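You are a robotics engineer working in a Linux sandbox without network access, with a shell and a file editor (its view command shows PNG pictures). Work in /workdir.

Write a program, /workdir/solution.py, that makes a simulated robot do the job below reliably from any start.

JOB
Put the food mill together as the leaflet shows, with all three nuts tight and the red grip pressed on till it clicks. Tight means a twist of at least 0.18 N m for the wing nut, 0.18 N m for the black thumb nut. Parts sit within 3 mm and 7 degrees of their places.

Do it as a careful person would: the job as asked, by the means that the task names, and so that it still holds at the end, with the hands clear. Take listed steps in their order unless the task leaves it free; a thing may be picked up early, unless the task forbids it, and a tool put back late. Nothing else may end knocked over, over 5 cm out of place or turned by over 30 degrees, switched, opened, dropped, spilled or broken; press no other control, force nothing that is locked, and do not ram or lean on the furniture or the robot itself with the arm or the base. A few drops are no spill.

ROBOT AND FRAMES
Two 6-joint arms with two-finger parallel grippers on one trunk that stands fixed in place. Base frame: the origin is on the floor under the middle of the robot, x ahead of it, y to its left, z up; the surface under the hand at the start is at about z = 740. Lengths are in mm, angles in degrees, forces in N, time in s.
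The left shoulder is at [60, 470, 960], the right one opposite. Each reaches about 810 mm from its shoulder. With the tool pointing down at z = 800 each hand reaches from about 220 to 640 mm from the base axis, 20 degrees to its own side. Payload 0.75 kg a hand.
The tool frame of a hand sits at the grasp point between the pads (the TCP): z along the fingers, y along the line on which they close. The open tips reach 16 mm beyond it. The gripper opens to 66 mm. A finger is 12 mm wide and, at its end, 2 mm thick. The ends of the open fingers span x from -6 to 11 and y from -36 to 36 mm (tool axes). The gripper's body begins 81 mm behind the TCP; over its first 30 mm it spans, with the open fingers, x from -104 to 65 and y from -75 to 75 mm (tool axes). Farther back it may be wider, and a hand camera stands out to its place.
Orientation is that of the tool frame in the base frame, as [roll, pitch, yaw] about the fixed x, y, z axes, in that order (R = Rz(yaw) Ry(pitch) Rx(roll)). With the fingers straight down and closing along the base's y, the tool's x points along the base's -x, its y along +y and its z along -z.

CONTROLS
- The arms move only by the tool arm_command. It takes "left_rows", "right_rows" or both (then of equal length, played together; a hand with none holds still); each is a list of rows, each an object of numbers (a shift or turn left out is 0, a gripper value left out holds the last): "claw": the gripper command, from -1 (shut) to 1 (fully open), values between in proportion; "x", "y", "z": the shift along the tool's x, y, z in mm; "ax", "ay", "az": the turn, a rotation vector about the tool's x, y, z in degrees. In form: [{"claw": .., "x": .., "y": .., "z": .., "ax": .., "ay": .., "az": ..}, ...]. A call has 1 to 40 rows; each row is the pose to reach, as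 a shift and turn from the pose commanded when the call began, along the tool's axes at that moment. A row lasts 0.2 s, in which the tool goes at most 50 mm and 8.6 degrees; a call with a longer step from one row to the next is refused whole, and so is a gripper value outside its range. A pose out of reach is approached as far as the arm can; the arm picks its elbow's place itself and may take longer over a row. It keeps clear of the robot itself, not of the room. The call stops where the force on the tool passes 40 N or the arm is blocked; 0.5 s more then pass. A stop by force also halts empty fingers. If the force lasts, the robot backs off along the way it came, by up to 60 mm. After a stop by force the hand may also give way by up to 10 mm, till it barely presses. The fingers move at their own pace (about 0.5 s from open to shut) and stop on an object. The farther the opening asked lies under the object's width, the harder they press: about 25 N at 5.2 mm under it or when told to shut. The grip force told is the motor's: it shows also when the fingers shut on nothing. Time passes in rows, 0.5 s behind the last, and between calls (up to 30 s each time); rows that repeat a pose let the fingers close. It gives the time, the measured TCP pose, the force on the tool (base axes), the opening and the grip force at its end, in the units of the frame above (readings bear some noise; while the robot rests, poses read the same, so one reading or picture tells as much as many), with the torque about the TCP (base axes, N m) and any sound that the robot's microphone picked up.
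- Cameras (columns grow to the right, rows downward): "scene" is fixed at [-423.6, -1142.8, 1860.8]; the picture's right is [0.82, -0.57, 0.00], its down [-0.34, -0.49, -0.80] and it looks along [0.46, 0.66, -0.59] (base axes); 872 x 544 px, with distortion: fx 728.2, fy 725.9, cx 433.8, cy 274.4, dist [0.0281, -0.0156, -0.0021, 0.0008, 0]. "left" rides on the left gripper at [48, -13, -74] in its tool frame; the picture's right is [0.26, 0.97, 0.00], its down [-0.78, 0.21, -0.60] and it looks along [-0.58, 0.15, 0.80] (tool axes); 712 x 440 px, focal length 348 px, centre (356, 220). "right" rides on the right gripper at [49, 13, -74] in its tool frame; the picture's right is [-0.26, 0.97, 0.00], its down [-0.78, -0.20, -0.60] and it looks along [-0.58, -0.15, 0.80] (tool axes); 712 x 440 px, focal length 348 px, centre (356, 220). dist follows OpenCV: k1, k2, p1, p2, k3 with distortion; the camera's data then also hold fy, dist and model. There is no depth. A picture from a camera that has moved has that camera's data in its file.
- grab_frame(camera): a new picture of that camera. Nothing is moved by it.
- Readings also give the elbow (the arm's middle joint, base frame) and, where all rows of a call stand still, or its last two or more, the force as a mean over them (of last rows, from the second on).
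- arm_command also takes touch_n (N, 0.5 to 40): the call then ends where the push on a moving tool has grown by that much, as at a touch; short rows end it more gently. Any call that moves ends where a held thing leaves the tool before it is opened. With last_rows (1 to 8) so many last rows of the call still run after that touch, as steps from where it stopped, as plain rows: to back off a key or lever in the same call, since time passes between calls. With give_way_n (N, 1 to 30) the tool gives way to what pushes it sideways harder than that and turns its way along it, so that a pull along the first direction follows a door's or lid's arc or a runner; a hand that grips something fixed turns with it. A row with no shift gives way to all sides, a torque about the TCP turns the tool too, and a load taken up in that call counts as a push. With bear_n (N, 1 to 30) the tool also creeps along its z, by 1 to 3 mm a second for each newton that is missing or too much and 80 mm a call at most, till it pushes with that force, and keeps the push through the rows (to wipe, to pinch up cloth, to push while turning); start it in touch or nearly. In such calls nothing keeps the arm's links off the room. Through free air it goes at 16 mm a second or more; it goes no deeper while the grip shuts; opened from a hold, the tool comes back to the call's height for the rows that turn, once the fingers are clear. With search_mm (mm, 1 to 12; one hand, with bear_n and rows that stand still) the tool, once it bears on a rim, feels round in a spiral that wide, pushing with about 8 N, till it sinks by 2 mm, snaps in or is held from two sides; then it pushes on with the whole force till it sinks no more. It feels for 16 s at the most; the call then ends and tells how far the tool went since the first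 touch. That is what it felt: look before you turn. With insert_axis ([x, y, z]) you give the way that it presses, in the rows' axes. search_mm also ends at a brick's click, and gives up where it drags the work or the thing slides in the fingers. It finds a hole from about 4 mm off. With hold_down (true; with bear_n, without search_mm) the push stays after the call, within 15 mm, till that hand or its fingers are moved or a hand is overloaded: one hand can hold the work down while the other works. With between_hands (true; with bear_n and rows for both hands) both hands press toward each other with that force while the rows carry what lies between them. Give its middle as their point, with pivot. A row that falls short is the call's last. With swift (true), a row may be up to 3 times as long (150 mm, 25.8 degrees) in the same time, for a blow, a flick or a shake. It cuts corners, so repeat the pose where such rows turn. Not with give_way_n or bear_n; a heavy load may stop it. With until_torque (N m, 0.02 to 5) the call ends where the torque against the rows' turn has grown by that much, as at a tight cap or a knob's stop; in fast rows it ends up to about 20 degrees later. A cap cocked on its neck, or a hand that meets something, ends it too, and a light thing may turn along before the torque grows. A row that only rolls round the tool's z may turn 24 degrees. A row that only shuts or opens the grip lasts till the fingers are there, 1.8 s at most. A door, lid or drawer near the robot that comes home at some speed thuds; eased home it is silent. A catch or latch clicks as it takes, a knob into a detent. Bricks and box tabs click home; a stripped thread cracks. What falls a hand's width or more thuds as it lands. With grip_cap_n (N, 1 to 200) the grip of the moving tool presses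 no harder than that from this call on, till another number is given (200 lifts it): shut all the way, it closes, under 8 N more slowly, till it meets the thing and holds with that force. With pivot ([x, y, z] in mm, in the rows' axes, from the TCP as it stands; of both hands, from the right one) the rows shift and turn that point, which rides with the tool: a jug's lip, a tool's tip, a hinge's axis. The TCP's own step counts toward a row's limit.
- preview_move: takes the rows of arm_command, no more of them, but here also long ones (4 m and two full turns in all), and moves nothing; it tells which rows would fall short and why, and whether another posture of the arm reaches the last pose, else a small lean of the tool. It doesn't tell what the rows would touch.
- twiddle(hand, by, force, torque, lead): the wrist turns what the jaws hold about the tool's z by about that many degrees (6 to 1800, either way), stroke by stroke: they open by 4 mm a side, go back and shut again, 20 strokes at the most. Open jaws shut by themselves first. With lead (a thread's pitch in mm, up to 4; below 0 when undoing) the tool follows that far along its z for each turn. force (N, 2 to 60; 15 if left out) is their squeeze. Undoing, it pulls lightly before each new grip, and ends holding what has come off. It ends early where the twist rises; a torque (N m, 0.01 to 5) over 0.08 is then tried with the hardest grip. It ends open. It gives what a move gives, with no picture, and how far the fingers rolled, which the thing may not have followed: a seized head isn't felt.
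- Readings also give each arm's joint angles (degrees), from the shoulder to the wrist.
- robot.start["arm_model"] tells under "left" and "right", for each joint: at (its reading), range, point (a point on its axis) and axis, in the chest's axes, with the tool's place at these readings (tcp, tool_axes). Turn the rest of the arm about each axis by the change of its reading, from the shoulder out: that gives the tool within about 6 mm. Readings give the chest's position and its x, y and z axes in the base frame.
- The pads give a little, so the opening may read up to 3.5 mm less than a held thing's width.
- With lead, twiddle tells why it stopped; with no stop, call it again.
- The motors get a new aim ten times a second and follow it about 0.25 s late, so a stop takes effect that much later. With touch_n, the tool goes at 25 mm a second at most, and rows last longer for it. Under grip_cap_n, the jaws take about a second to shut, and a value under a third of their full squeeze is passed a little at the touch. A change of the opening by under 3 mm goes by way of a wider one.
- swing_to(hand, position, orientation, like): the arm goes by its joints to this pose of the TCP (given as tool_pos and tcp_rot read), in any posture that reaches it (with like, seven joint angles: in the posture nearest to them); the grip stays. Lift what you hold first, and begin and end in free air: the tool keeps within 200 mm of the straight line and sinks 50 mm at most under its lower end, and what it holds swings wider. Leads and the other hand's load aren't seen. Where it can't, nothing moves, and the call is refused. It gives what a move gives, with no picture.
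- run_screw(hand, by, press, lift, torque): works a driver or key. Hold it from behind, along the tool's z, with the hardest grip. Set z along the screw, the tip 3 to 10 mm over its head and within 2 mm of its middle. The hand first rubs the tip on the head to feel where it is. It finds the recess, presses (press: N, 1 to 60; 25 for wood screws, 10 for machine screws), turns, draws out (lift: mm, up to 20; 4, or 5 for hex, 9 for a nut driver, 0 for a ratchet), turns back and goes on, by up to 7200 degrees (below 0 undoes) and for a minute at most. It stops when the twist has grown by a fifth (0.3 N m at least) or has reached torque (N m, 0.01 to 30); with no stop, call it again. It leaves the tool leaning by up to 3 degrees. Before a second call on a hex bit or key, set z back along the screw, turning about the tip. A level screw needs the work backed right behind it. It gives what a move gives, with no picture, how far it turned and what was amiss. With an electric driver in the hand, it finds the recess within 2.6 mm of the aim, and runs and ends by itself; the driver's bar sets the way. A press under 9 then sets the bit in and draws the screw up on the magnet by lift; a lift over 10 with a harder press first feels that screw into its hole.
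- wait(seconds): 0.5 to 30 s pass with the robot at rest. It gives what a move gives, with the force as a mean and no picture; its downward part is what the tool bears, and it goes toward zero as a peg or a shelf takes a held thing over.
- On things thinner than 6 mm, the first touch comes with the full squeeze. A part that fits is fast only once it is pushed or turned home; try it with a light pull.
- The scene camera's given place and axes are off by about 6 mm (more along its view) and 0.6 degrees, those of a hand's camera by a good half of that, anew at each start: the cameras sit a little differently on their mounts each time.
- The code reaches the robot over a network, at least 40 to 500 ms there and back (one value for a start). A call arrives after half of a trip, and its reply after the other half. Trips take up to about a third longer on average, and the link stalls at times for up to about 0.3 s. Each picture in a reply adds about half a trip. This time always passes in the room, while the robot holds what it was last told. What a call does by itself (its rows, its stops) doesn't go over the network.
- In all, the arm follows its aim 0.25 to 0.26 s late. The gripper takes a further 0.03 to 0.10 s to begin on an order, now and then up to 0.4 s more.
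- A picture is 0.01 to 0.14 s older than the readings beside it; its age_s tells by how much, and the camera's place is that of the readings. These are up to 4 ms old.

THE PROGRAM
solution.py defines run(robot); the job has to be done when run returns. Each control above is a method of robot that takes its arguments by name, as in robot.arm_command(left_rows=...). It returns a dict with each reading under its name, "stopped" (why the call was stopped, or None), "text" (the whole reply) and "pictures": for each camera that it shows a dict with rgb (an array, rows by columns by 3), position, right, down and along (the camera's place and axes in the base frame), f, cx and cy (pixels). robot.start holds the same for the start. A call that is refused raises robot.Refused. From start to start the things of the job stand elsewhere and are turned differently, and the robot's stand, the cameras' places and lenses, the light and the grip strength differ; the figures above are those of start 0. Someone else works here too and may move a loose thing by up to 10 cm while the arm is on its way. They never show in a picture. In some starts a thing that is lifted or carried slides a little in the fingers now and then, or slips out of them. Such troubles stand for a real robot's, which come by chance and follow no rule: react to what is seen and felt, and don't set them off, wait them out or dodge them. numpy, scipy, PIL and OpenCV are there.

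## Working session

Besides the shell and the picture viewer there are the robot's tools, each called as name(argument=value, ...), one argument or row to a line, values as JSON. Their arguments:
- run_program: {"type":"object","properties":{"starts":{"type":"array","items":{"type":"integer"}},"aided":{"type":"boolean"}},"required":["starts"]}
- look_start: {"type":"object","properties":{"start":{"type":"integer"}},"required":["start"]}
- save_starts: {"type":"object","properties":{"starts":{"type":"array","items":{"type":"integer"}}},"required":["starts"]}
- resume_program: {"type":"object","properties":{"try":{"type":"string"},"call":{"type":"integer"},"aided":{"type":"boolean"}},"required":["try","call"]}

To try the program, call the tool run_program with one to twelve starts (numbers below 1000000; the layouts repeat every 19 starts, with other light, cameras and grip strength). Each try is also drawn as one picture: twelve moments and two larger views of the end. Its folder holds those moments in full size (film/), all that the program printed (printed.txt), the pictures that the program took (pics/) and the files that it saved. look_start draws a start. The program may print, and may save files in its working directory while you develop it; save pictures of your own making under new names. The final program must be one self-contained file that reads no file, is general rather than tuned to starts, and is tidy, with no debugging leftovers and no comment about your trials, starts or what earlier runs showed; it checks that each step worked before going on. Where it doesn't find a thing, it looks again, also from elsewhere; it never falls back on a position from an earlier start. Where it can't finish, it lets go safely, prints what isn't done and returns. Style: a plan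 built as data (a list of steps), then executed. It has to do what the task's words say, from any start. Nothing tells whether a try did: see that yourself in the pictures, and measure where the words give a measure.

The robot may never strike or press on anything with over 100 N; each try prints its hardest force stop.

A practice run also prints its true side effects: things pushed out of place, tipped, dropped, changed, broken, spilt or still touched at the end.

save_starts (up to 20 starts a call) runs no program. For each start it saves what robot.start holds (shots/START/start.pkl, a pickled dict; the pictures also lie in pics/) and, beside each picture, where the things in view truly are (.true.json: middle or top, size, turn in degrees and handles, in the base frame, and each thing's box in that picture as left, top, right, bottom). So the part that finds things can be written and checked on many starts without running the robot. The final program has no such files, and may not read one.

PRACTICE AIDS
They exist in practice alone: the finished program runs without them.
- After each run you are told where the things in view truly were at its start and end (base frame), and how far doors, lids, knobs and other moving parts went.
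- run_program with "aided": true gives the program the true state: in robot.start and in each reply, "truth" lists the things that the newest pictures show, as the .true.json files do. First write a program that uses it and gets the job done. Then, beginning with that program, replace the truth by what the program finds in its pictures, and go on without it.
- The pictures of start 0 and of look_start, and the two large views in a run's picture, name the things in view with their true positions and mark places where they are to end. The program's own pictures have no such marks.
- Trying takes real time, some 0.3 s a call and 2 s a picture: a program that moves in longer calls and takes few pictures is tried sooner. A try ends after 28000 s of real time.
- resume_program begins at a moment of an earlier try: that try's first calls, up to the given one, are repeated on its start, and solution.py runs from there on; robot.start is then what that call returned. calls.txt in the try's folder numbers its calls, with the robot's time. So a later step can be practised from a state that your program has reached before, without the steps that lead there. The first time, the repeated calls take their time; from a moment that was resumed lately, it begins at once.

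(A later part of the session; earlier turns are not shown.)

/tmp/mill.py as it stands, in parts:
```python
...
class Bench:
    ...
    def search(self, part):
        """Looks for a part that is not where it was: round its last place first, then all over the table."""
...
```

```bash
cd /workdir; cat src/d_arm.py; cat src/a_geometry.py; cat dev/rv.py
```

```text
# ---------------------------------------------------------------- one arm

FULL_OPENING = 66.0
ARM_DOUBT = np.r_[np.radians([2, 1.5, 1.5, 4, 4, 2]), np.radians([0, 0.08, 0.15, 0.2, 0.2, 0]) + 1e-6,
                  spread(12, 0.12), spread(4, 0.35)]


class Link:
    """The robot, its newest readings, and whether a snap fit was last heard to close rather than to pop open."""

    def __init__(self, robot):
        self.robot, self.reading, self.clicked = robot, robot.start, False

    def call(self, control, **arguments):
        try:
            reply = getattr(self.robot, control)(**arguments)
        except self.robot.Refused as refusal:
            raise Trouble(f"{control} was refused: {refusal}") from None
        if "left_tool_pos" in reply:
            self.reading = reply
        for sound in re.findall(r"snap|click|pop", "".join(re.findall(r"^heard.*", reply.get("text", ""), re.MULTILINE))):
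            self.clicked = sound != "pop"
        return reply


def slackness(side, joints):
    """How far each joint's aim lies from the joint at rest, and how much farther it must lead to move it."""
    load = weight_torques(*forward(side, joints))
    return (np.radians(load * [0, -0.135, -0.115, -0.4, -0.4, 0]),
            np.radians([0.135, 0.2 + 0.075 * abs(load[1]), 0.33, 0.18, 0.22, 0.125]))


def between(start, end, mm, degrees):
    """Poses from after start up to end, no farther apart than that."""
    step = difference(end, start)
    count = int(max(np.linalg.norm(step[:3]) / mm, np.degrees(np.linalg.norm(step[3:])) / degrees)) + 1
    return [nudged(start, step * k / count) for k in range(1, count + 1)]


def claw(opening):
    return float(np.clip(2 * opening / FULL_OPENING - 1, -1, 1))


def allowed(joints):
    return ((joints > JOINT_RANGE[0]) & (joints < JOINT_RANGE[1])).all(-1)


class Arm:
    """An arm as it truly stands: its readings, put right by the errors that calibration has found.

    errors: the joints' offsets and their sag, the stand's shift and turn, the camera's shift and turn.
    aim: the joint angles last commanded; only a guess while the arm is `adrift` after a stop.
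    load, hold: the part in the fingers, and where they hold it.
    taken, grip: its pose in the tool frame as it was taken, and as it was last seen.
    """

    def __init__(self, link, name):
        self.link, self.name, self.side = link, name, SIDES[name]
        self.errors = np.zeros(len(ARM_DOUBT))
        self.aim, self.adrift = self.joints(), True
        self.load = self.hold = self.taken = self.grip = None
        camera = link.reading["pictures"][name]
        axes = Rotation.from_matrix(np.array([camera["right"], camera["down"], camera["along"]]).T).as_matrix()
        self.given_mount = inverse(self.read_pose()) @ frame(camera["position"], axes)

    def read(self, what):
        return np.array(self.link.reading[f"{self.name}_{what}"], float)

    @property
    def opening(self):
        return float(self.read("opening"))

    def read_pose(self):
        return frame(self.read("tool_pos"), Rotation.from_euler("xyz", self.read("tcp_rot"), degrees=True).as_matrix())

    def joints(self):
        return backward(self.side, self.read_pose())

    def stand(self):
        return frame(shoulder(self.side) + self.errors[12:15], rotation(self.errors[15:18])) @ frame(-shoulder(self.side))

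    def bent(self, joints):
        return self.errors[:6] + self.errors[6:12] * weight_torques(*forward(self.side, joints))

    def tool_at(self, joints):
        return self.stand() @ forward(self.side, joints + self.bent(joints))[0]

    def tool(self):
        return self.tool_at(self.joints())

    def tool_slopes(self, joints):
        tool, points, directions = forward(self.side, joints + self.bent(joints))
        slopes = jacobian(tool[:3, 3], points, directions)
        return np.hstack([slopes, slopes * weight_torques(tool, points, directions),
                          lever(tool[:3, 3] - shoulder(self.side)), np.zeros((6, 6))])

    def mount(self):
        return nudged(self.given_mount, self.errors[18:])

    def bulk(self, tool, opening=None):
        """The hand and its load, with the tool at that pose."""
        load = [(self.load.shape, tool @ self.grip)] if self.load else []
        return hand(tool, self.opening if opening is None else opening) + load

    def joints_for(self, tool):
        """The readings at which the tool truly has this pose."""
        true = backward(self.side, inverse(self.stand()) @ tool)
        return true - self.bent(true - self.errors[:6])

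    def strain(self, tools):
        """How awkward each of these poses is for the arm; infinite if it has too little room to move there."""
        true = backward(self.side, inverse(self.stand()) @ tools)
        joints = true - self.errors[:6]
        used = ((joints - EASY_RANGE[:, None]) / (JOINT_RANGE - EASY_RANGE)[:, None]).max(0).clip(0)
        feasible = (used < 0.86).all(-1) & (true[..., 2] > JOINT_RANGE[0, 2])
        return np.where(feasible, 3 * (used ** 2).sum(-1) + 0.05 * joints[..., 5] ** 2, np.inf)

    def drawn_in(self, tool):
        """The pose, moved level towards the shoulder as far as is needed to reach it with ease."""
        for _ in range(40):
            if self.joints_for(tool)[2] > JOINT_RANGE[0, 2] + 0.06:
                break
            tool = frame(5 * unit((shoulder(self.side) - apply(tool, -HAND * Z)) * (1, 1, 0))) @ tool
        return tool

    def rows(self, aims, opening):
        back, rows = inverse(forward(self.side, self.aim)[0]), []
        for aim in aims:
            step = back @ forward(self.side, aim)[0]
            rows.append(dict(zip(("x", "y", "z", "ax", "ay", "az"), np.r_[step[:3, 3], np.degrees(rotation_vector(step))].tolist())))
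            if opening is not None:
                rows[-1]["claw"] = claw(opening)
        return rows

    def command(self, rows, aim, **options):
        """Sends rows that end at these joint angles. False if they ended at the torque asked for."""
        reply = self.link.call("arm_command", **{f"{self.name}_rows": rows}, **options)
        stop = reply["stopped"] or ("out of reach" if "approached as far" in reply["text"] else None)
        moved = not np.allclose(aim, self.aim)
        self.aim, self.adrift = (self.joints(), True) if stop else (aim, self.adrift)
        stop = stop if moved else reply["stopped"]
        if stop and "left the tool" in stop:
            raise Slipped(f"something slipped out of the {self.name} hand")
        if stop and "torque grew" not in stop:
            raise Trouble(f"the {self.name} arm stopped: {stop}")
        return not stop

    def play(self, aims, opening=None):
        """Sends the joints' aims, one a row."""
        for first in range(0, len(aims), 20):
            batch = aims[first:first + 20]
            self.command(self.rows(batch, opening), batch[-1])

    def paced(self, aims, pace):
        """The way through these aims, cut into rows of at most `pace` mm."""
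        aims, lengths = np.array([self.aim] + aims), [0.0]
        for start, end in zip(aims, aims[1:]):
            tool, points, directions = forward(self.side, (start + end) / 2)
            speed = jacobian(tool[:3, 3], points, directions) @ (end - start)
            lengths.append(max(np.linalg.norm(speed[:3]) / pace, np.degrees(np.linalg.norm(speed[3:])) / min(6.5, pace), 1e-3))
        ends = np.cumsum(lengths)
        marks = np.linspace(0, ends[-1], int(ends[-1]) + 2)[1:]
        return list(np.transpose([np.interp(marks, ends, angles) for angles in aims.T]))

    def follow(self, path, pace, opening=None):
        """Takes the joints along a path of readings, leading each by the lag that its friction causes."""
        if not allowed(np.array(path[-1])):
            raise Trouble(f"a pose is out of the {self.name} arm's reach")
        start, aims, gone = self.joints(), [], np.zeros(6)
        sag, friction = slackness(self.side, start)
        way = np.clip((self.aim - start - sag) / friction, -1, 1)
        for before, joints in zip([start] + path, path):
            step = joints - before
            gone = np.where(gone * step >= 0, gone + step, step)
            way = np.where(abs(gone) > 0.0008, np.sign(gone), way)
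            sag, friction = slackness(self.side, joints)
            aims += [before + sag + way * friction] * (not aims) + [joints + sag + way * friction]
        self.play(self.paced(aims, pace), opening)

    def line(self, start, end):
        return [self.joints_for(pose) for pose in between(start, end, 12, 4)]

    def glide(self, tool, pace=10.0, opening=None):
        self.follow(self.line(self.tool(), tool), pace, opening)

    def settle(self, point, target, within=0.8, height=1.5, tries=6):
        """Brings a point of the tool to target. The wrist, which moves only in jerks, is left as it stands."""
        for _ in range(tries):
            joints, place = self.joints(), apply(self.tool(), point)
            miss, (sag, friction) = target - place, slackness(self.side, joints)
            if np.hypot(*miss[:2]) < within and abs(miss[2]) < height:
                return
            slopes = jacobian(place, *forward(self.side, joints)[1:])[:3]
            used = [0, 1, 2] if abs(miss[2]) > 0.8 * height else [0, 2]
            step = np.zeros(6)
            step[used] = np.linalg.solve(slopes[:len(used), used], miss[:len(used)]).clip(-0.02, 0.02)
            way = np.sign(step) * (abs(step) * np.linalg.norm(slopes, axis=0) > 0.5 * within)
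            lead = np.clip(way * (self.aim - joints - sag), 0.5 * friction, friction + 0.004)
            self.play([np.where(way, joints + sag + way * (lead + 0.7 * abs(step)), self.aim)])

    def roll(self, degrees, feed=0.0, opening=None, rests=0, **options):
        """Turns the tool about its own axis (clockwise if positive) while it advances by feed, then rests some rows.

        With an opening, the fingers open that far for the turn and shut again after it.
        """
        shares = np.linspace(0, 1, int(abs(degrees) / (22 if opening else 15)) + 2)
        first, *rows = [{"az": float(degrees * part), "z": float(feed * part)} for part in shares]
        if opening:
            rows = [{**first, "claw": claw(opening)}] * 2 + rows + rows[-1:] + [{**rows[-1], "claw": -1}] * 3
        aim = backward(self.side, forward(self.side, self.aim)[0] @ shift(z=feed) @ turn(Z, degrees))
        return self.command(rows + rows[-1:] * rests, aim, **options)

    def relax(self):
        """Takes all push off the joints."""
        self.play(self.paced([self.joints() + slackness(self.side, self.joints())[0]], 10))

    def anchor(self):
        """Makes the commanded pose a known one. The hand has to be in free air."""
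        aim = self.joints()
        self.link.call("swing_to", hand=self.name, position=self.read("tool_pos").tolist(),
                       orientation=self.read("tcp_rot").tolist(), like=self.read("joint angles").tolist())
        self.aim, self.adrift = aim, False

    def set_fingers(self, opening):
        self.play([self.aim] * 4, opening)

    def look(self):
        return View(self.link.call("grab_frame", camera=self.name)["pictures"][self.name], self)


"""Puts the food mill together.

The parts are found by fitting their outlines to the pictures of the two hand cameras. The same
fits calibrate the arms, whose readings are some degrees off. PLAN, at the end, lists the steps.
"""
import re
from collections import namedtuple
from dataclasses import dataclass
from functools import cache, cached_property
from itertools import product

import cv2
import numpy as np
from scipy.ndimage import gaussian_filter
from scipy.optimize import least_squares
from scipy.spatial import ConvexHull
from scipy.spatial.distance import cdist
from scipy.spatial.transform import Rotation

TABLE_Z = 740.0
SIDES = {"left": 1, "right": -1}
X, Y, Z = np.eye(3)


class Trouble(Exception):
    """A step, or one attempt at it, did not work."""


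class Slipped(Trouble):
    """What a hand held has left it."""


# ---------------------------------------------------------------- poses (4 x 4 matrices; mm)

def unit(v):
    return v / np.maximum(np.linalg.norm(v, axis=-1, keepdims=True), 1e-12)


def rotation(vector):
    return cv2.Rodrigues(np.asarray(vector, float))[0]


def rotation_vector(matrix):
    return Rotation.from_matrix(matrix[:3, :3]).as_rotvec()


def frame(place=(0, 0, 0), axes=None):
    pose = np.eye(4)
    pose[:3, 3] = place
    if axes is not None:
        pose[:3, :3] = axes
    return pose


def shift(x=0.0, y=0.0, z=0.0):
    return frame((x, y, z))


def turn(axis, degrees):
    return frame(axes=rotation(axis * np.radians(degrees)))


def inverse(pose):
    return np.linalg.inv(pose)


def apply(pose, points):
    return np.asarray(points, float) @ pose[:3, :3].T + pose[:3, 3]


def carried(poses, points):
    """The points, placed by each of a stack of poses."""
    return points @ poses[..., :3, :3].swapaxes(-1, -2) + poses[..., None, :3, 3]


def nudged(pose, step):
    """The pose shifted by step[:3] and turned about its own origin by step[3:] (outer axes)."""
    return frame(pose[:3, 3] + step[:3], rotation(step[3:]) @ pose[:3, :3])


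def difference(pose, start):
    return np.r_[pose[:3, 3] - start[:3, 3], rotation_vector(pose[:3, :3] @ start[:3, :3].T)]


def lever(arm):
    """Carries a small shift and turn over to a point that lies `arm` farther on."""
    matrix = np.eye(6)
    matrix[:3, 3:] = np.cross(arm, np.eye(3))
    return matrix


def spread(mm, degrees):
    return np.r_[np.broadcast_to(mm, 3), np.radians(np.broadcast_to(degrees, 3))]


def angle_between(a, b):
    return np.degrees(np.arccos(np.clip(unit(a) @ unit(b), -1, 1)))


def tilt(pose):
    return angle_between(pose[:3, 2], Z)


def heading(vector):
    return np.degrees(np.arctan2(vector[1], vector[0]))


def wrapped(degrees, period=360):
    return (degrees + period / 2) % period - period / 2


def levelled(pose):
    """The pose stood upright by the shortest turn."""
    axis = unit(np.cross(pose[:3, 2], Z) + 1e-9 * X)
    return nudged(pose, np.r_[0, 0, 0, axis * np.radians(tilt(pose))])


@cache
def spins(step):
    return np.array([turn(Z, yaw) for yaw in range(0, 360, step)])


DOWN = turn(Y, 180)


def pointing(yaw, pitch=0.0):
    """Tool axes: fingers down, then leaning by pitch towards yaw, with the camera behind them."""
    return turn(Z, yaw) @ turn(Y, -pitch) @ DOWN


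# ---------------------------------------------------------------- the arms' kinematics

ELBOW_OFFSET, UPPER_ARM, FOREARM, HAND = 59.55, 300.0, 300.0, 199.8
JOINT_RANGE = np.radians([[-170, -100, 35, -168, 13, -172], [170, 67, 170, 168, 122, 172]])
EASY_RANGE = np.radians([[-150, -85, 52, -130, 30, -150], [150, 55, 150, 130, 110, 150]])


def shoulder(side):
    return np.array([60.0, 470.0 * side, 960.0])


def forward(side, q):
    """The tool's pose, and a point on and the axis of each joint."""
    links = ((0, 0, 0), (0, 0, 0), (ELBOW_OFFSET, 0, UPPER_ARM), (0, 0, 0), (0, 0, FOREARM), (0, 0, 0))
    place, axes, points, directions = shoulder(side), np.eye(3), [], []
    for link, axis, angle in zip(links, (-side * Z, Y, Y, -side * Z, Y, -side * Z), q):
        place = place + axes @ link
        points.append(place)
        directions.append(axes @ axis)
        axes = axes @ rotation(axis * angle)
    return frame(place + HAND * axes[:, 2], axes), np.array(points), np.array(directions)


def backward(side, tool):
    """Joint angles (elbow up) for a pose of the tool, or for a stack of poses; the nearest if out of reach."""
    x, y, z = np.moveaxis(tool[..., :3, 3] - HAND * tool[..., :3, 2] - shoulder(side), -1, 0)
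    upper, crook = np.hypot(ELBOW_OFFSET, UPPER_ARM), np.arctan2(ELBOW_OFFSET, UPPER_ARM)
    bend = np.arccos(np.clip((x * x + y * y + z * z - upper ** 2 - FOREARM ** 2) / (2 * upper * FOREARM), -1, 1))
    swing = np.arctan2(y, x)
    slope = np.arctan2(np.hypot(x, y), z) - np.arctan2(FOREARM * np.sin(bend), upper + FOREARM * np.cos(bend)) + bend
    x, y, z = np.moveaxis(tool[..., :3, :3], (-2, -1), (0, 1))
    out, across = x * np.cos(swing) + y * np.sin(swing), y * np.cos(swing) - x * np.sin(swing)
    under, along = out * np.cos(slope) - z * np.sin(slope), out * np.sin(slope) + z * np.cos(slope)
    return np.stack([-side * swing, slope - bend - crook, bend + crook, -side * np.arctan2(across[2], under[2]),
                     np.arccos(np.clip(along[2], -1, 1)), -side * np.arctan2(along[1], -along[0])], -1)


def jacobian(place, points, directions):
    return np.vstack([np.cross(directions, place - points).T, directions.T])


def weight_torques(tool, points, directions):
    """Roughly what the arm's own weight asks of each joint (N m)."""
    masses = ((2, 0.8, (points[1] + points[2]) / 2), (3, 0.8, (points[2] + points[4]) / 2),
              (6, 1.0, points[4] + 80 * tool[:3, 2]))
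    return sum((np.arange(6) < upto) * -9.81e-3 * kg * jacobian(at, points, directions)[2] for upto, kg, at in masses)


# replay of views recorded by trace.py
import sys,glob,pickle
sys.path.insert(0,'/workdir/dev')
from load import *
import load
np.set_printoptions(precision=2,suppress=True,linewidth=200)
class FakeArm:
    def __init__(s,d): s.d=d; s.opening=d['opening']; s.name=d['arm']; s.side=SIDES[s.name]
    def joints(s): return s.d['joints']
    def tool_at(s,j): return s.d['tool']
    def mount(s): return inverse(s.d['tool'])@s.d['camera']
def rdir(run): return glob.glob(f'/workdir/runs/{run}')[0]
def rview(run,n):
    d=pickle.load(open(f'{rdir(run)}/ov/{n:04d}.pkl','rb'))
    v=View(dict(rgb=cv2.imdecode(d['rgb'],1),f=d['focal'],cx=d['centre'][0]+.5,cy=d['centre'][1]+.5),FakeArm(d))
    return v,d
def rbench(run,n):
    v,d=rview(run,n)
    b=Bench.__new__(Bench)
    kinds = {"left board": "board", "right board": "board", "peg": "peg", "leaflet": "leaflet", "hopper": "hopper", **PARTS}
    st=max((pickle.load(open(f,'rb')) for f in glob.glob(rdir(run)+'/state*.pkl')),key=lambda s:s['n'] if s['n']<=n else -1)
    b.things={k:Thing(k,kind,d['things'][k],None,st['things'][k][1]) for k,kind in kinds.items()}
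    b.hopper=b.things['hopper']; b.top=st['top']; b.failures=0; b.shunned=[]; b.random=np.random.default_rng(0)
    a=v.arm; a.load=None; held=[]
    if d['load']:
        a.load=b.things[d['load'][0]]; a.grip,a.taken=d['load'][1:3]; held=[(a.load.shape,v.tool@a.grip)]
        a.hold=min(KINDS[a.load.kind].holds,key=lambda h:abs(h.width-a.opening))
    b.arms=[a]
    return b,v,held,d
def dd(a,b): d=difference(a,b); return np.r_[d[:3],np.degrees(d[3:])]
def draw(v,items,sc=2):
    im=cv2.resize(v.rgb,None,fx=sc,fy=sc,interpolation=cv2.INTER_CUBIC)
    for i,(sh,p) in enumerate(items):
        for x,y in (v.outline(sh,p,items[:i]+items[i+1:]).pixels*sc+(sc-1)/2).clip(-50,5000): cv2.circle(im,(int(x*4),int(y*4)),3,(0,255,0),-1,cv2.LINE_AA,2)
    return im
import os
def pair(run,last):
    prev=max(int(f[:4]) for f in os.listdir(rdir(run)+'/ov') if int(f[:4])<last)
    b,v,held,d=rbench(run,last); return b,[rview(run,prev)[0],v],d
def lines(run,pat):
    import re
    return [(int(l[1:5]),l) for l in open(rdir(run)+'/trace.txt') if re.search(pat,l)]
def fbench(run,n):
    "a bench with real Arm objects; the other arm parked"
    b,v,held,d=rbench(run,n)
    st=max((pickle.load(open(f,'rb')) for f in glob.glob(rdir(run)+'/state*.pkl')),key=lambda s:s['n'] if s['n']<=n else -1)
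    class L: pass
    link=L(); link.reading={}; link.clicked=False; arms=[]
    for name,s in zip(SIDES,st['arms']):
        a=Arm.__new__(Arm); a.link,a.name,a.side=link,name,SIDES[name]; a.errors,a.aim,a.adrift,a.given_mount=s; a.load=a.hold=a.taken=a.grip=None
        q=d['joints'] if name==d['arm'] else a.joints_for(frame((270,480*a.side,1080))@DOWN)
        T=forward(a.side,q)[0]
        link.reading.update({f'{name}_tool_pos':T[:3,3],f'{name}_tcp_rot':Rotation.from_matrix(T[:3,:3]).as_euler('xyz',degrees=True),f'{name}_opening':d['opening'] if name==d['arm'] else 66})
        if name==d['arm']:
            me=a
            if v.arm.load: a.load,a.hold,a.grip,a.taken=v.arm.load,v.arm.hold,v.arm.grip,v.arm.taken
        arms.append(a)
    b.arms,b.link=arms,link
    return b,me,v
```

```bash
cd /workdir; ls runs | tail -30; cat dev/trace.py | head -120; cat dev/tr.sh
```

```text
028_start46
028_start47
028_start48
028_start51
029_start46
030_start0
031_start57
031_start58
031_start59
031_start61
031_start62
031_start63
031_start64
031_start68
031_start69
031_start71
031_start74
031_start75
032_start63
032_start77
032_start79
032_start84
032_start85
032_start86
032_start87
032_start88
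032_start89
032_start90
032_start91
032_start92


# ======== development trace (not part of the final program)
import os, pickle, time, functools, traceback
np.set_printoptions(precision=1, suppress=True, linewidth=200)
_log, _S = open("trace.txt", "w", buffering=1), dict(n=0, depth=0, pend=[], hold=0, bench=None, fits=[], truth=[], t=0, pic=0)
os.makedirs("ov", exist_ok=True)
def say(*a): print(f"[{_S['n']:4d} {_S['t']:4.0f}s]", *a, file=_log)
def _d(a, b): d = difference(a, b); return np.r_[d[:3], np.degrees(d[3:])]
def _flush():
    b = _S["bench"]
    for n, v, held in _S["pend"]:
        items = b.scenery() + ([(v.arm.load.shape, v.tool @ v.arm.grip)] if v.arm.load else [])
        im = cv2.resize(v.rgb, None, fx=2, fy=2, interpolation=cv2.INTER_CUBIC)
        for i, (sh, p) in enumerate(items):
            for x, y in (v.outline(sh, p, items[:i] + items[i + 1:]).pixels * 2 + .5).clip(-50, 5000): cv2.circle(im, (int(x * 4), int(y * 4)), 3, (0, 255, 0), -1, cv2.LINE_AA, 2)
        cv2.imwrite(f"ov/{n:04d}.jpg", im[:, :, ::-1], [1, 85])
    _S["pend"] = []
_call = Link.call
def _mycall(self, control, **kw):
    if not _S["hold"] and _S["pend"]: _flush()
    _S["n"] += 1
    r = _call(self, control, **kw)
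    _S["t"] = r.get("time", _S["t"])
    if r.get("stopped") and "torque grew" not in r["stopped"]: say("STOP", r["stopped"][:150])
    for l in r.get("text", "").splitlines():
        if l.startswith("heard"): say(l)
    if "approached as far" in r.get("text", ""): say("FAR", [l for l in r["text"].splitlines() if "approached as far" in l][0][:400])
    for h in SIDES:
        if f"{h}_force" in r and np.linalg.norm(r[f"{h}_force"]) > 22: say("force", h, r[f"{h}_force"])
    if r.get("truth"): _S["truth"] = r["truth"]
    return r
Link.call = _mycall
_look = Arm.look
def _mylook(self):
    v = _look(self); b = _S["bench"]
    if b.top is not None: _S["pend"].append((_S["n"], v, None))
    pickle.dump(dict(arm=self.name, joints=v.joints, opening=v.opening, tool=v.tool, camera=v.camera, focal=v.focal, centre=v.centre, rgb=cv2.imencode(".png", v.rgb)[1], truth=_S["truth"],
                     things={n: t.pose for n, t in b.things.items()}, load=self.load and (self.load.name, self.grip, self.taken), errors=self.errors), open(f"ov/{_S['n']:04d}.pkl", "wb"))
    return v
Arm.look = _mylook
_align = align
def align(*a, **k):
    f = _align(*a, **k); _S["fits"].append(f); return f
def _shares(): return " ".join(f"{f.share:.2f}" for f in _S["fits"][-7:]) + (f" len{_S['fits'][-1].length:.0f}" if _S["fits"] else "")
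def _wrap(owner, name, before=None, after=None, hold=False):
    fn = getattr(owner, name) if owner else globals()[name]
    @functools.wraps(fn)
    def w(*a, **k):
        s = before(*a, **k) if before else None
        if after: _S["fits"] = []
        _S["hold"] += hold
        try: r = fn(*a, **k)
        finally: _S["hold"] -= hold
        if after: after(s, r, *a, **k)
        return r
    setattr(owner, name, w) if owner else globals().__setitem__(name, w)
def _way(w): return f"{w.arm.name} cost {w.cost:.1f} hold {w.hold.height} tilt {tilt(w.start @ w.grasp @ DOWN):.0f}->{tilt(w.target @ w.grasp @ DOWN):.0f} open {w.opening:.0f}/{w.release:.0f} to {w.target[:3, 3]} t{tilt(w.target):.0f}"
_NM = {'disc': 'disc', 'paddle': 'paddle', 'bar': 'bridge', 'crank': 'mill crank', 'grip': 'grip', 'sleeve': 'sleeve', 'thumb nut': 'thumb', 'wing nut': 'wing'}
def _true(p):
    T = [t for t in _S["truth"] if _NM[p.kind] in t["name"]]
    if not T or p.pose is None: return ""
    P = apply(p.pose, p.shape.corners); c = (P.min(0) + P.max(0)) / 2; t = min(T, key=lambda t: np.linalg.norm(t["centre"] - c))
    return f"| true-off {c - t['centre']} tilt {t['tilt']} z {t['foot_top_z']}"
_bf = best_fit
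def best_fit(fits, **k):
    if traceback.extract_stack()[-2].name == "inspect": _S["ins"] = " ".join(f"{f.share:.2f}" for f in fits) + f" len{fits[0].length:.0f}"
    return _bf(fits, **k)
_wrap(Bench, "views_of", None, lambda s, r, b, p, *a: len(r) < 2 and say(" views", len(r)) or len(r) == 2 and angle_between(r[0].eye - p, r[1].eye - p) < 30 and say(f" parallax {angle_between(r[0].eye - p, r[1].eye - p):.0f}"), hold=True); _wrap(Bench, "survey", hold=True)
_wrap(Bench, "locate", lambda b, p: p.pose, lambda s, r, b, p: say("locate", p.name, p.pose[:3, 3], f"t{tilt(p.pose):.0f}", s is not None and _d(p.pose, s), _shares(), _true(p)))
_wrap(Bench, "search", lambda b, p: say("SEARCH", p.name))
_wrap(Bench, "seek_mill", lambda b: say("SEEK hopper"))
_wrap(Bench, "check_grip", lambda b, a: a.grip, lambda s, r, b, a: say(" grip", f"o{a.opening:.1f}", _d(a.grip @ shift(z=a.hold.height), s @ shift(z=a.hold.height)), _shares()))
_wrap(Bench, "refit_mill", lambda b, *a: b.hopper.pose, lambda s, r, b, *a: say(" mill", r, _d(b.hopper.pose, s), _shares()))
_wrap(Bench, "track_mill", lambda b, *a: b.hopper.pose, lambda s, r, b, *a: say(" track", r, _d(b.hopper.pose, s), _shares()))
_wrap(Bench, "track_swing", lambda b, *a: b.hopper.pose, lambda s, r, b, *a: say(" swing", _d(b.hopper.pose, s), b.hopper.pose[:2, 3], round(heading(b.hopper.pose[:3, 0])), _shares()))
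_wrap(Bench, "refit_on_mill", lambda b, v, p, *a, **k: p.pose, lambda s, r, b, v, p, *a, **k: say(" on mill", p.name, _d(p.pose, s), _shares()))
_wrap(None, "take", lambda b, p, w: say("take", p.name, _way(w)))
_wrap(None, "slide_hopper", lambda b, P: say("slide", P[0, :2, 3], round(heading(P[0, :3, 0])), P[-1, :2, 3], round(heading(P[-1, :3, 0]))))
_wrap(None, "lower", None, lambda s, r, a, *x: say(f" lower -> {r:.1f}", "F", a.read("force")))
_wrap(None, "let_go", lambda a, o: say(" let go", a.load.name, (a.tool() @ a.grip)[:3, 3], f"t{tilt(a.tool() @ a.grip):.0f}"))
_wrap(None, "inspect", None, lambda s, r, b, p, *a: say(" inspect", p.name, r is not None and _d(r, np.eye(4)), _S.pop("ins", ""), _true(p)))
_wrap(None, "recover", lambda b, t: say("TROUBLE", repr(t), "".join(f" <{f.name}:{f.lineno}" for f in traceback.extract_tb(t.__traceback__)[::-1][:6])))
_wrap(Arm, "roll", None, lambda s, r, a, d, *x, **k: d > 0 and say(f"  roll {d:.0f} {r} z {a.tool()[2, 3] - TABLE_Z:.1f} o {a.opening:.1f} T {a.read('wrist_torque')[2]:.2f} F {a.read('force')}"))
_wrap(Arm, "glide", None, lambda s, r, a, t, *x: traceback.extract_stack()[-3].name == "lower" and say("   low", _d(a.tool() @ a.grip, t @ a.grip), f"z {(a.tool() @ a.grip)[2, 3] - TABLE_Z:.1f} F", a.read("force")))
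_wrap(Arm, "play", None, lambda s, r, a, *x: traceback.extract_stack()[-3].name == "press" and say("   press", (a.tool() @ a.grip)[:3, 3], f"t{tilt(a.tool() @ a.grip):.1f} o{a.opening:.1f} F", a.read("force"), a.read("wrist_torque")))
_wrap(Arm, "settle", None, lambda s, r, a, p, t, *x, **k: say(" settle", apply(a.tool(), p) - t))
_wrap(None, "calibrate", None, lambda s, r, *a, **k: say("calibrate", np.round(r, 2).tolist()))
_wrap(Bench, "find_loose", None, lambda s, r, b, v: say("found", [(p.name, None if p.pose is None else (p.pose[:2, 3].round().tolist(), round(tilt(p.pose)))) for p in b.loose()]))
_carry_out = carry_out
def carry_out(bench, step):
    k = [s.title for s in PLAN].index(step.title)
    say(f"==== {k} {step.title} (cpu {time.process_time():.0f})")
    pickle.dump(dict(n=_S["n"], top=bench.top, things={n: (t.pose, t.fitted) for n, t in bench.things.items()}, arms=[(a.errors, a.aim, a.adrift, a.given_mount) for a in bench.arms]), open(f"state{k}.pkl", "wb"))
    return _carry_out(bench, step)
RESUME = None
LAST = 99
def run(robot):
    first = 0
    if RESUME:
        st = pickle.load(open(f"/workdir/runs/{RESUME[0]}/state{RESUME[1]}.pkl", "rb")); first = RESUME[1]; _S["n"] = st["n"]
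        robot.start["pictures"] = {h: dict(position=[0, 0, 0], right=X, down=Y, along=Z) for h in SIDES}
    bench = _S["bench"] = Bench(robot)
    if RESUME:
        bench.top = st["top"]
        for n, (p, f) in st["things"].items(): bench.things[n].pose, bench.things[n].fitted = p, f
        for a, s in zip(bench.arms, st["arms"]): a.errors, a.aim, a.adrift, a.given_mount = s
    try:
        for step in PLAN[first:LAST]:
            if not carry_out(bench, step):
                carry_out(bench, PLAN[-1]); print("NOT DONE:", step.title); return
        print("DONE", _S["n"], "calls", round(_S["t"]), "s, cpu", round(time.process_time()))
    except Exception:
        say(traceback.format_exc()); print(traceback.format_exc()[-600:])
    finally:
        _flush()
#!/bin/bash
# tr.sh RUN FROMSTEP [TOSTEP] : compact trace
awk -v a="==== $2 " -v b="==== ${3:-99} " 'index($0,a){p=1} index($0,b){p=0} p' /workdir/runs/$1/trace.txt | grep -v "${EXCL:-  low \| roll }" | sed -E 's/\] [0-9. ]*([0-9]\.[0-9]+ len[0-9]*)/] \1/; s/  +/ /g; s/\[ /[/g' | cut -c1-${W:-175}
```

```bash
cd /workdir; python - <<'E'
import re,glob
for f in sorted(glob.glob('runs/03[12]_*/trace.txt')):
    step=None; lows=[]; out=[]
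    for l in open(f):
        m=re.search(r'==== (\d+)',l)
        if m: step=int(m.group(1))
        if '   low' in l: lows.append(float(re.search(r' z ([\d.-]+)',l).group(1)))
        m=re.search(r'lower -> ([\d.-]+)',l)
        if m:
            out.append((step,float(m.group(1)),len(lows))); lows=[]
    print(f.split('/')[1][:3]+'_'+f.split('start')[1][:2], ' '.join(f'{s}:{v:.1f}({n})' for s,v,n in out))
E
```

```text
031_57 2:-1.1(2) 3:-1.3(3) 4:-1.7(10)
031_58 2:-0.1(2) 3:-1.3(3)
031_59 2:-0.9(2) 3:-1.1(3) 4:-0.1(10) 5:-1.7(14) 7:0.9(2) 8:-0.7(2) 9:-2.4(4) 10:-0.1(2) 11:0.8(3)
031_61 2:-0.5(2) 3:-1.2(3) 4:-0.4(10) 5:-0.2(5) 7:-2.0(2) 8:0.7(4) 9:0.1(10) 10:1.7(2)
031_62 2:-0.4(2) 3:-0.7(3) 4:-0.9(10) 5:-0.2(5) 7:-0.6(2) 8:-0.7(2) 9:-0.7(4) 10:-0.0(2) 11:-0.6(3)
031_63 2:-0.6(2) 3:-0.8(3) 4:-1.2(10) 5:0.8(7) 7:-0.4(13) 8:1.4(6) 9:-1.7(4) 10:0.2(2) 11:1.3(3) 11:13.7(14) 11:14.2(13)
031_64 2:-0.1(2) 3:-0.5(3) 4:-0.8(11) 5:2.0(15) 7:1.0(2) 8:2.3(5) 9:0.2(4) 10:2.6(10) 11:-1.3(3)
031_68 2:-0.1(2) 3:-1.5(3) 4:-0.5(10)
031_69 
031_71 2:-0.6(2) 3:-1.3(3) 4:-1.3(10) 5:-0.2(5) 7:1.3(2) 8:0.4(2)
031_74 2:-0.3(2) 3:-0.8(3) 4:-1.4(10) 5:-0.0(12) 7:-0.2(2) 8:0.6(6) 9:-0.4(10) 10:-0.4(2)
031_75 2:-0.5(2) 3:-1.8(3) 4:-0.9(10) 5:-1.3(5) 7:-0.1(2) 8:-1.4(2) 9:-0.5(4) 10:0.8(2) 11:-1.4(3)
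032_63 2:-0.8(2) 3:-0.9(3) 4:-1.1(10) 5:0.7(14) 7:-1.8(2) 8:2.2(9) 9:-0.7(4) 10:-0.9(2) 11:-1.2(3)
032_77 2:0.4(2) 3:-1.3(3) 4:-1.3(10) 5:9.7(16) 5:-1.1(15) 7:-0.9(2) 8:0.2(2) 9:1.8(10) 10:-1.1(2) 11:-1.9(11)
032_79 2:-0.2(2) 3:-0.9(3) 4:-1.3(10)
032_84 2:-0.7(2) 3:-1.6(3) 4:-1.1(10) 5:-0.9(5) 7:-0.5(3) 8:1.8(8) 9:-1.0(4) 10:-0.3(2) 11:0.0(3)
032_85 2:1.6(2) 3:-1.3(3) 4:-1.1(10) 5:6.1(24)
032_86 2:-0.7(2) 3:-2.0(3) 4:-1.4(10) 5:-0.8(5) 7:1.0(2) 8:2.6(2) 9:-1.6(4) 10:2.3(2)
032_87 2:-0.5(2) 3:-1.0(3) 4:-1.2(10) 5:-1.2(5) 7:0.1(3) 8:0.7(3) 9:-1.3(8) 10:1.0(5) 11:-0.1(3)
032_88 2:-0.9(2) 3:-0.8(3) 4:-1.0(10) 5:1.9(8) 7:-1.5(2) 8:-0.1(8) 9:-1.7(4) 10:-0.2(2) 11:-0.7(3)
032_89 
032_90 2:-0.2(2) 3:-1.9(3) 4:-0.8(10) 5:0.1(8) 7:-1.2(4) 8:0.5(2) 9:-0.3(4) 10:-2.0(2) 11:-0.1(3)
032_91 2:-0.2(2) 3:-1.3(3) 4:-0.9(10) 5:-0.8(6) 7:-0.4(2) 8:0.6(2) 9:0.1(4) 10:1.7(3) 11:5.5(6)
032_92 2:-0.4(2) 3:0.7(3) 4:-0.8(11) 5:-1.0(5) 7:0.4(2) 8:0.2(3) 9:-2.2(4) 10:-0.1(2) 11:-0.5(3)
```

```bash
cd /workdir; cat dev/ed.py; cat src/e_survey.py | sed -n 1,110p
```

```text
def sub(f,a,b,n=1):
    f='/workdir/src/'+f+'.py' if '/' not in f else f
    s=open(f).read(); assert s.count(a)>=1,(f,a); assert n!=1 or s.count(a)==1,(f,a,s.count(a)); open(f,'w').write(s.replace(a,b))
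def fn(f,name,new,indent=''):
    import re
    f='/workdir/src/'+f+'.py'
    s=open(f).read()
    m=re.search(r'^%sdef %s\(.*?(?=^\n+%s\S|^\n+\S|\Z)'%(indent,name,indent),s,re.S|re.M); assert m,name
    open(f,'w').write(s[:m.start()]+new.strip('\n')+'\n'+s[m.end():] if new else s[:m.start()]+s[m.end():].lstrip('\n'))
# ---------------------------------------------------------------- calibration

@dataclass(eq=False)
class Thing:
    name: str
    kind: str
    pose: np.ndarray = None       # in the base frame; None while it is not found or is in a hand
    last_seen: np.ndarray = None
    fitted: bool = False          # whether it has its place in the mill

    @property
    def shape(self):
        return SHAPES[self.kind]

    @property
    def middle(self):
        return apply(self.pose, self.shape.middle)


VIEW_DOUBT = spread(0.3, 0.07)
STANDING_DOUBT = spread((100, 100, 0.1), (0.03, 0.03, 30))


def stood(pose):
    return frame((*pose[:2, 3], TABLE_Z)) @ turn(Z, heading(pose[:3, 0]))


def scenery(things, but=()):
    return [(thing.shape, thing.pose) for thing in things if thing.pose is not None and thing not in but]


def fit_mount(arm, views):
    """Shifts the camera on its mount till the fingers' contour lies round what is dark in all these views."""
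    bright = np.percentile([view.rgb.max(2) for view in views], 80, axis=0).astype(np.uint8)
    dark = cv2.threshold(bright, 0, 1, cv2.THRESH_BINARY_INV | cv2.THRESH_OTSU)[1]
    for patch in cv2.findContours(dark, cv2.RETR_EXTERNAL, cv2.CHAIN_APPROX_SIMPLE)[0]:
        cv2.fillConvexPoly(dark, cv2.convexHull(patch), 1)
    outside = cv2.distanceTransform(1 - dark, cv2.DIST_L2, 5) - cv2.distanceTransform(dark, cv2.DIST_L2, 5)
    view = views[0]
    contour = np.vstack([view.outline(*finger, past_fingers=False).points for finger in fingers(view.tool, view.opening)])

    def misses(step):
        return np.r_[sampled(outside, view.project(contour - view.tool[:3, :3] @ step)[None])[0], step / 5]

    arm.errors[18:21] += least_squares(misses, np.zeros(3), lambda step: np.transpose(
        [misses(step + axis / 2) - misses(step - axis / 2) for axis in np.eye(3)]), loss="soft_l1").x
    for view in views:
        view.place()


def calibrate(arms, views, things, reaches, by_colour=False):
    """Fits the arms' errors and the poses of things that stand on the table to all views at once.

    Returns how well each thing was matched.
    """
    doubts = [ARM_DOUBT] * len(arms) + [STANDING_DOUBT] * len(things) + [VIEW_DOUBT] * len(views)
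    ends = np.cumsum([len(doubt) for doubt in doubts])
    slots = {owner: slice(end - len(doubt), end) for owner, doubt, end in zip([*arms, *things, *views], doubts, ends)}
    weights = np.concatenate(doubts) ** -2.0
    for reach in reaches:
        offsets = ([arm.errors for arm in arms] + [difference(thing.pose, stood(thing.pose)) for thing in things]
                   + [view.slack for view in views])
        normal, pull = np.diag(weights), -weights * np.concatenate(offsets)
        tallies = {thing: np.zeros(2) for thing in things}
        for view in views:
            hand, tool = fingers(view.tool, view.opening), view.tool[:3, 3]
            targets = [(None, *finger, [other]) for finger, other in zip(hand, hand[::-1])]
            targets += [(thing, thing.shape, thing.pose, scenery(things, but=[thing])) for thing in things]
            for thing, shape, pose, cover in targets:
                outline, middle = view.outline(shape, pose, cover, past_fingers=thing is not None), apply(pose, shape.middle)
                rows = np.zeros((6, len(weights)))
                rows[:, slots[view.arm]][:, -6:] = -lever(middle - view.eye) @ np.kron(np.eye(2), view.tool[:3, :3])
                if thing is None:
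                    matrix, vector, _ = view.measure(outline, middle, min(reach, 3))
                else:
                    matrix, vector, counts = view.measure(outline, middle, reach, by_colour)
                    tallies[thing] += counts
                    rows[:, slots[thing]] = lever(middle - pose[:3, 3])
                    rows[:, slots[view]] = -lever(middle - tool)
                    rows[:, slots[view.arm]] -= lever(middle - tool) @ view.arm.tool_slopes(view.joints)
                blur = np.linalg.inv(np.eye(6) + matrix * np.r_[[0.12] * 3, [0.15 / shape.radius] * 3] ** 2)
                normal += rows.T @ blur @ matrix @ rows
                pull += rows.T @ blur @ vector
        change = np.linalg.solve(normal, pull)
        for arm in arms:
            arm.errors = arm.errors + change[slots[arm]]
        for thing in things:
            thing.pose = nudged(thing.pose, change[slots[thing]])
        for view in views:
            view.slack = view.slack + change[slots[view]]
            view.place()
    return [share(tally) for tally in tallies.values()]


# ---------------------------------------------------------------- finding things

CELL = 4.0
CELLS = np.stack(np.meshgrid(np.arange(180, 900, CELL), np.arange(-660, 660, CELL), indexing="ij"), -1)


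def over_cells(z):
    return np.dstack([CELLS, np.broadcast_to(z, CELLS.shape[:2])])


def at_cells(values, points):
    index = np.rint((points[..., :2] - CELLS[0, 0]) / CELL).astype(int).clip(0, np.array(values.shape) - 1)
    return values[index[..., 0], index[..., 1]]


def distance_from(marked):
```

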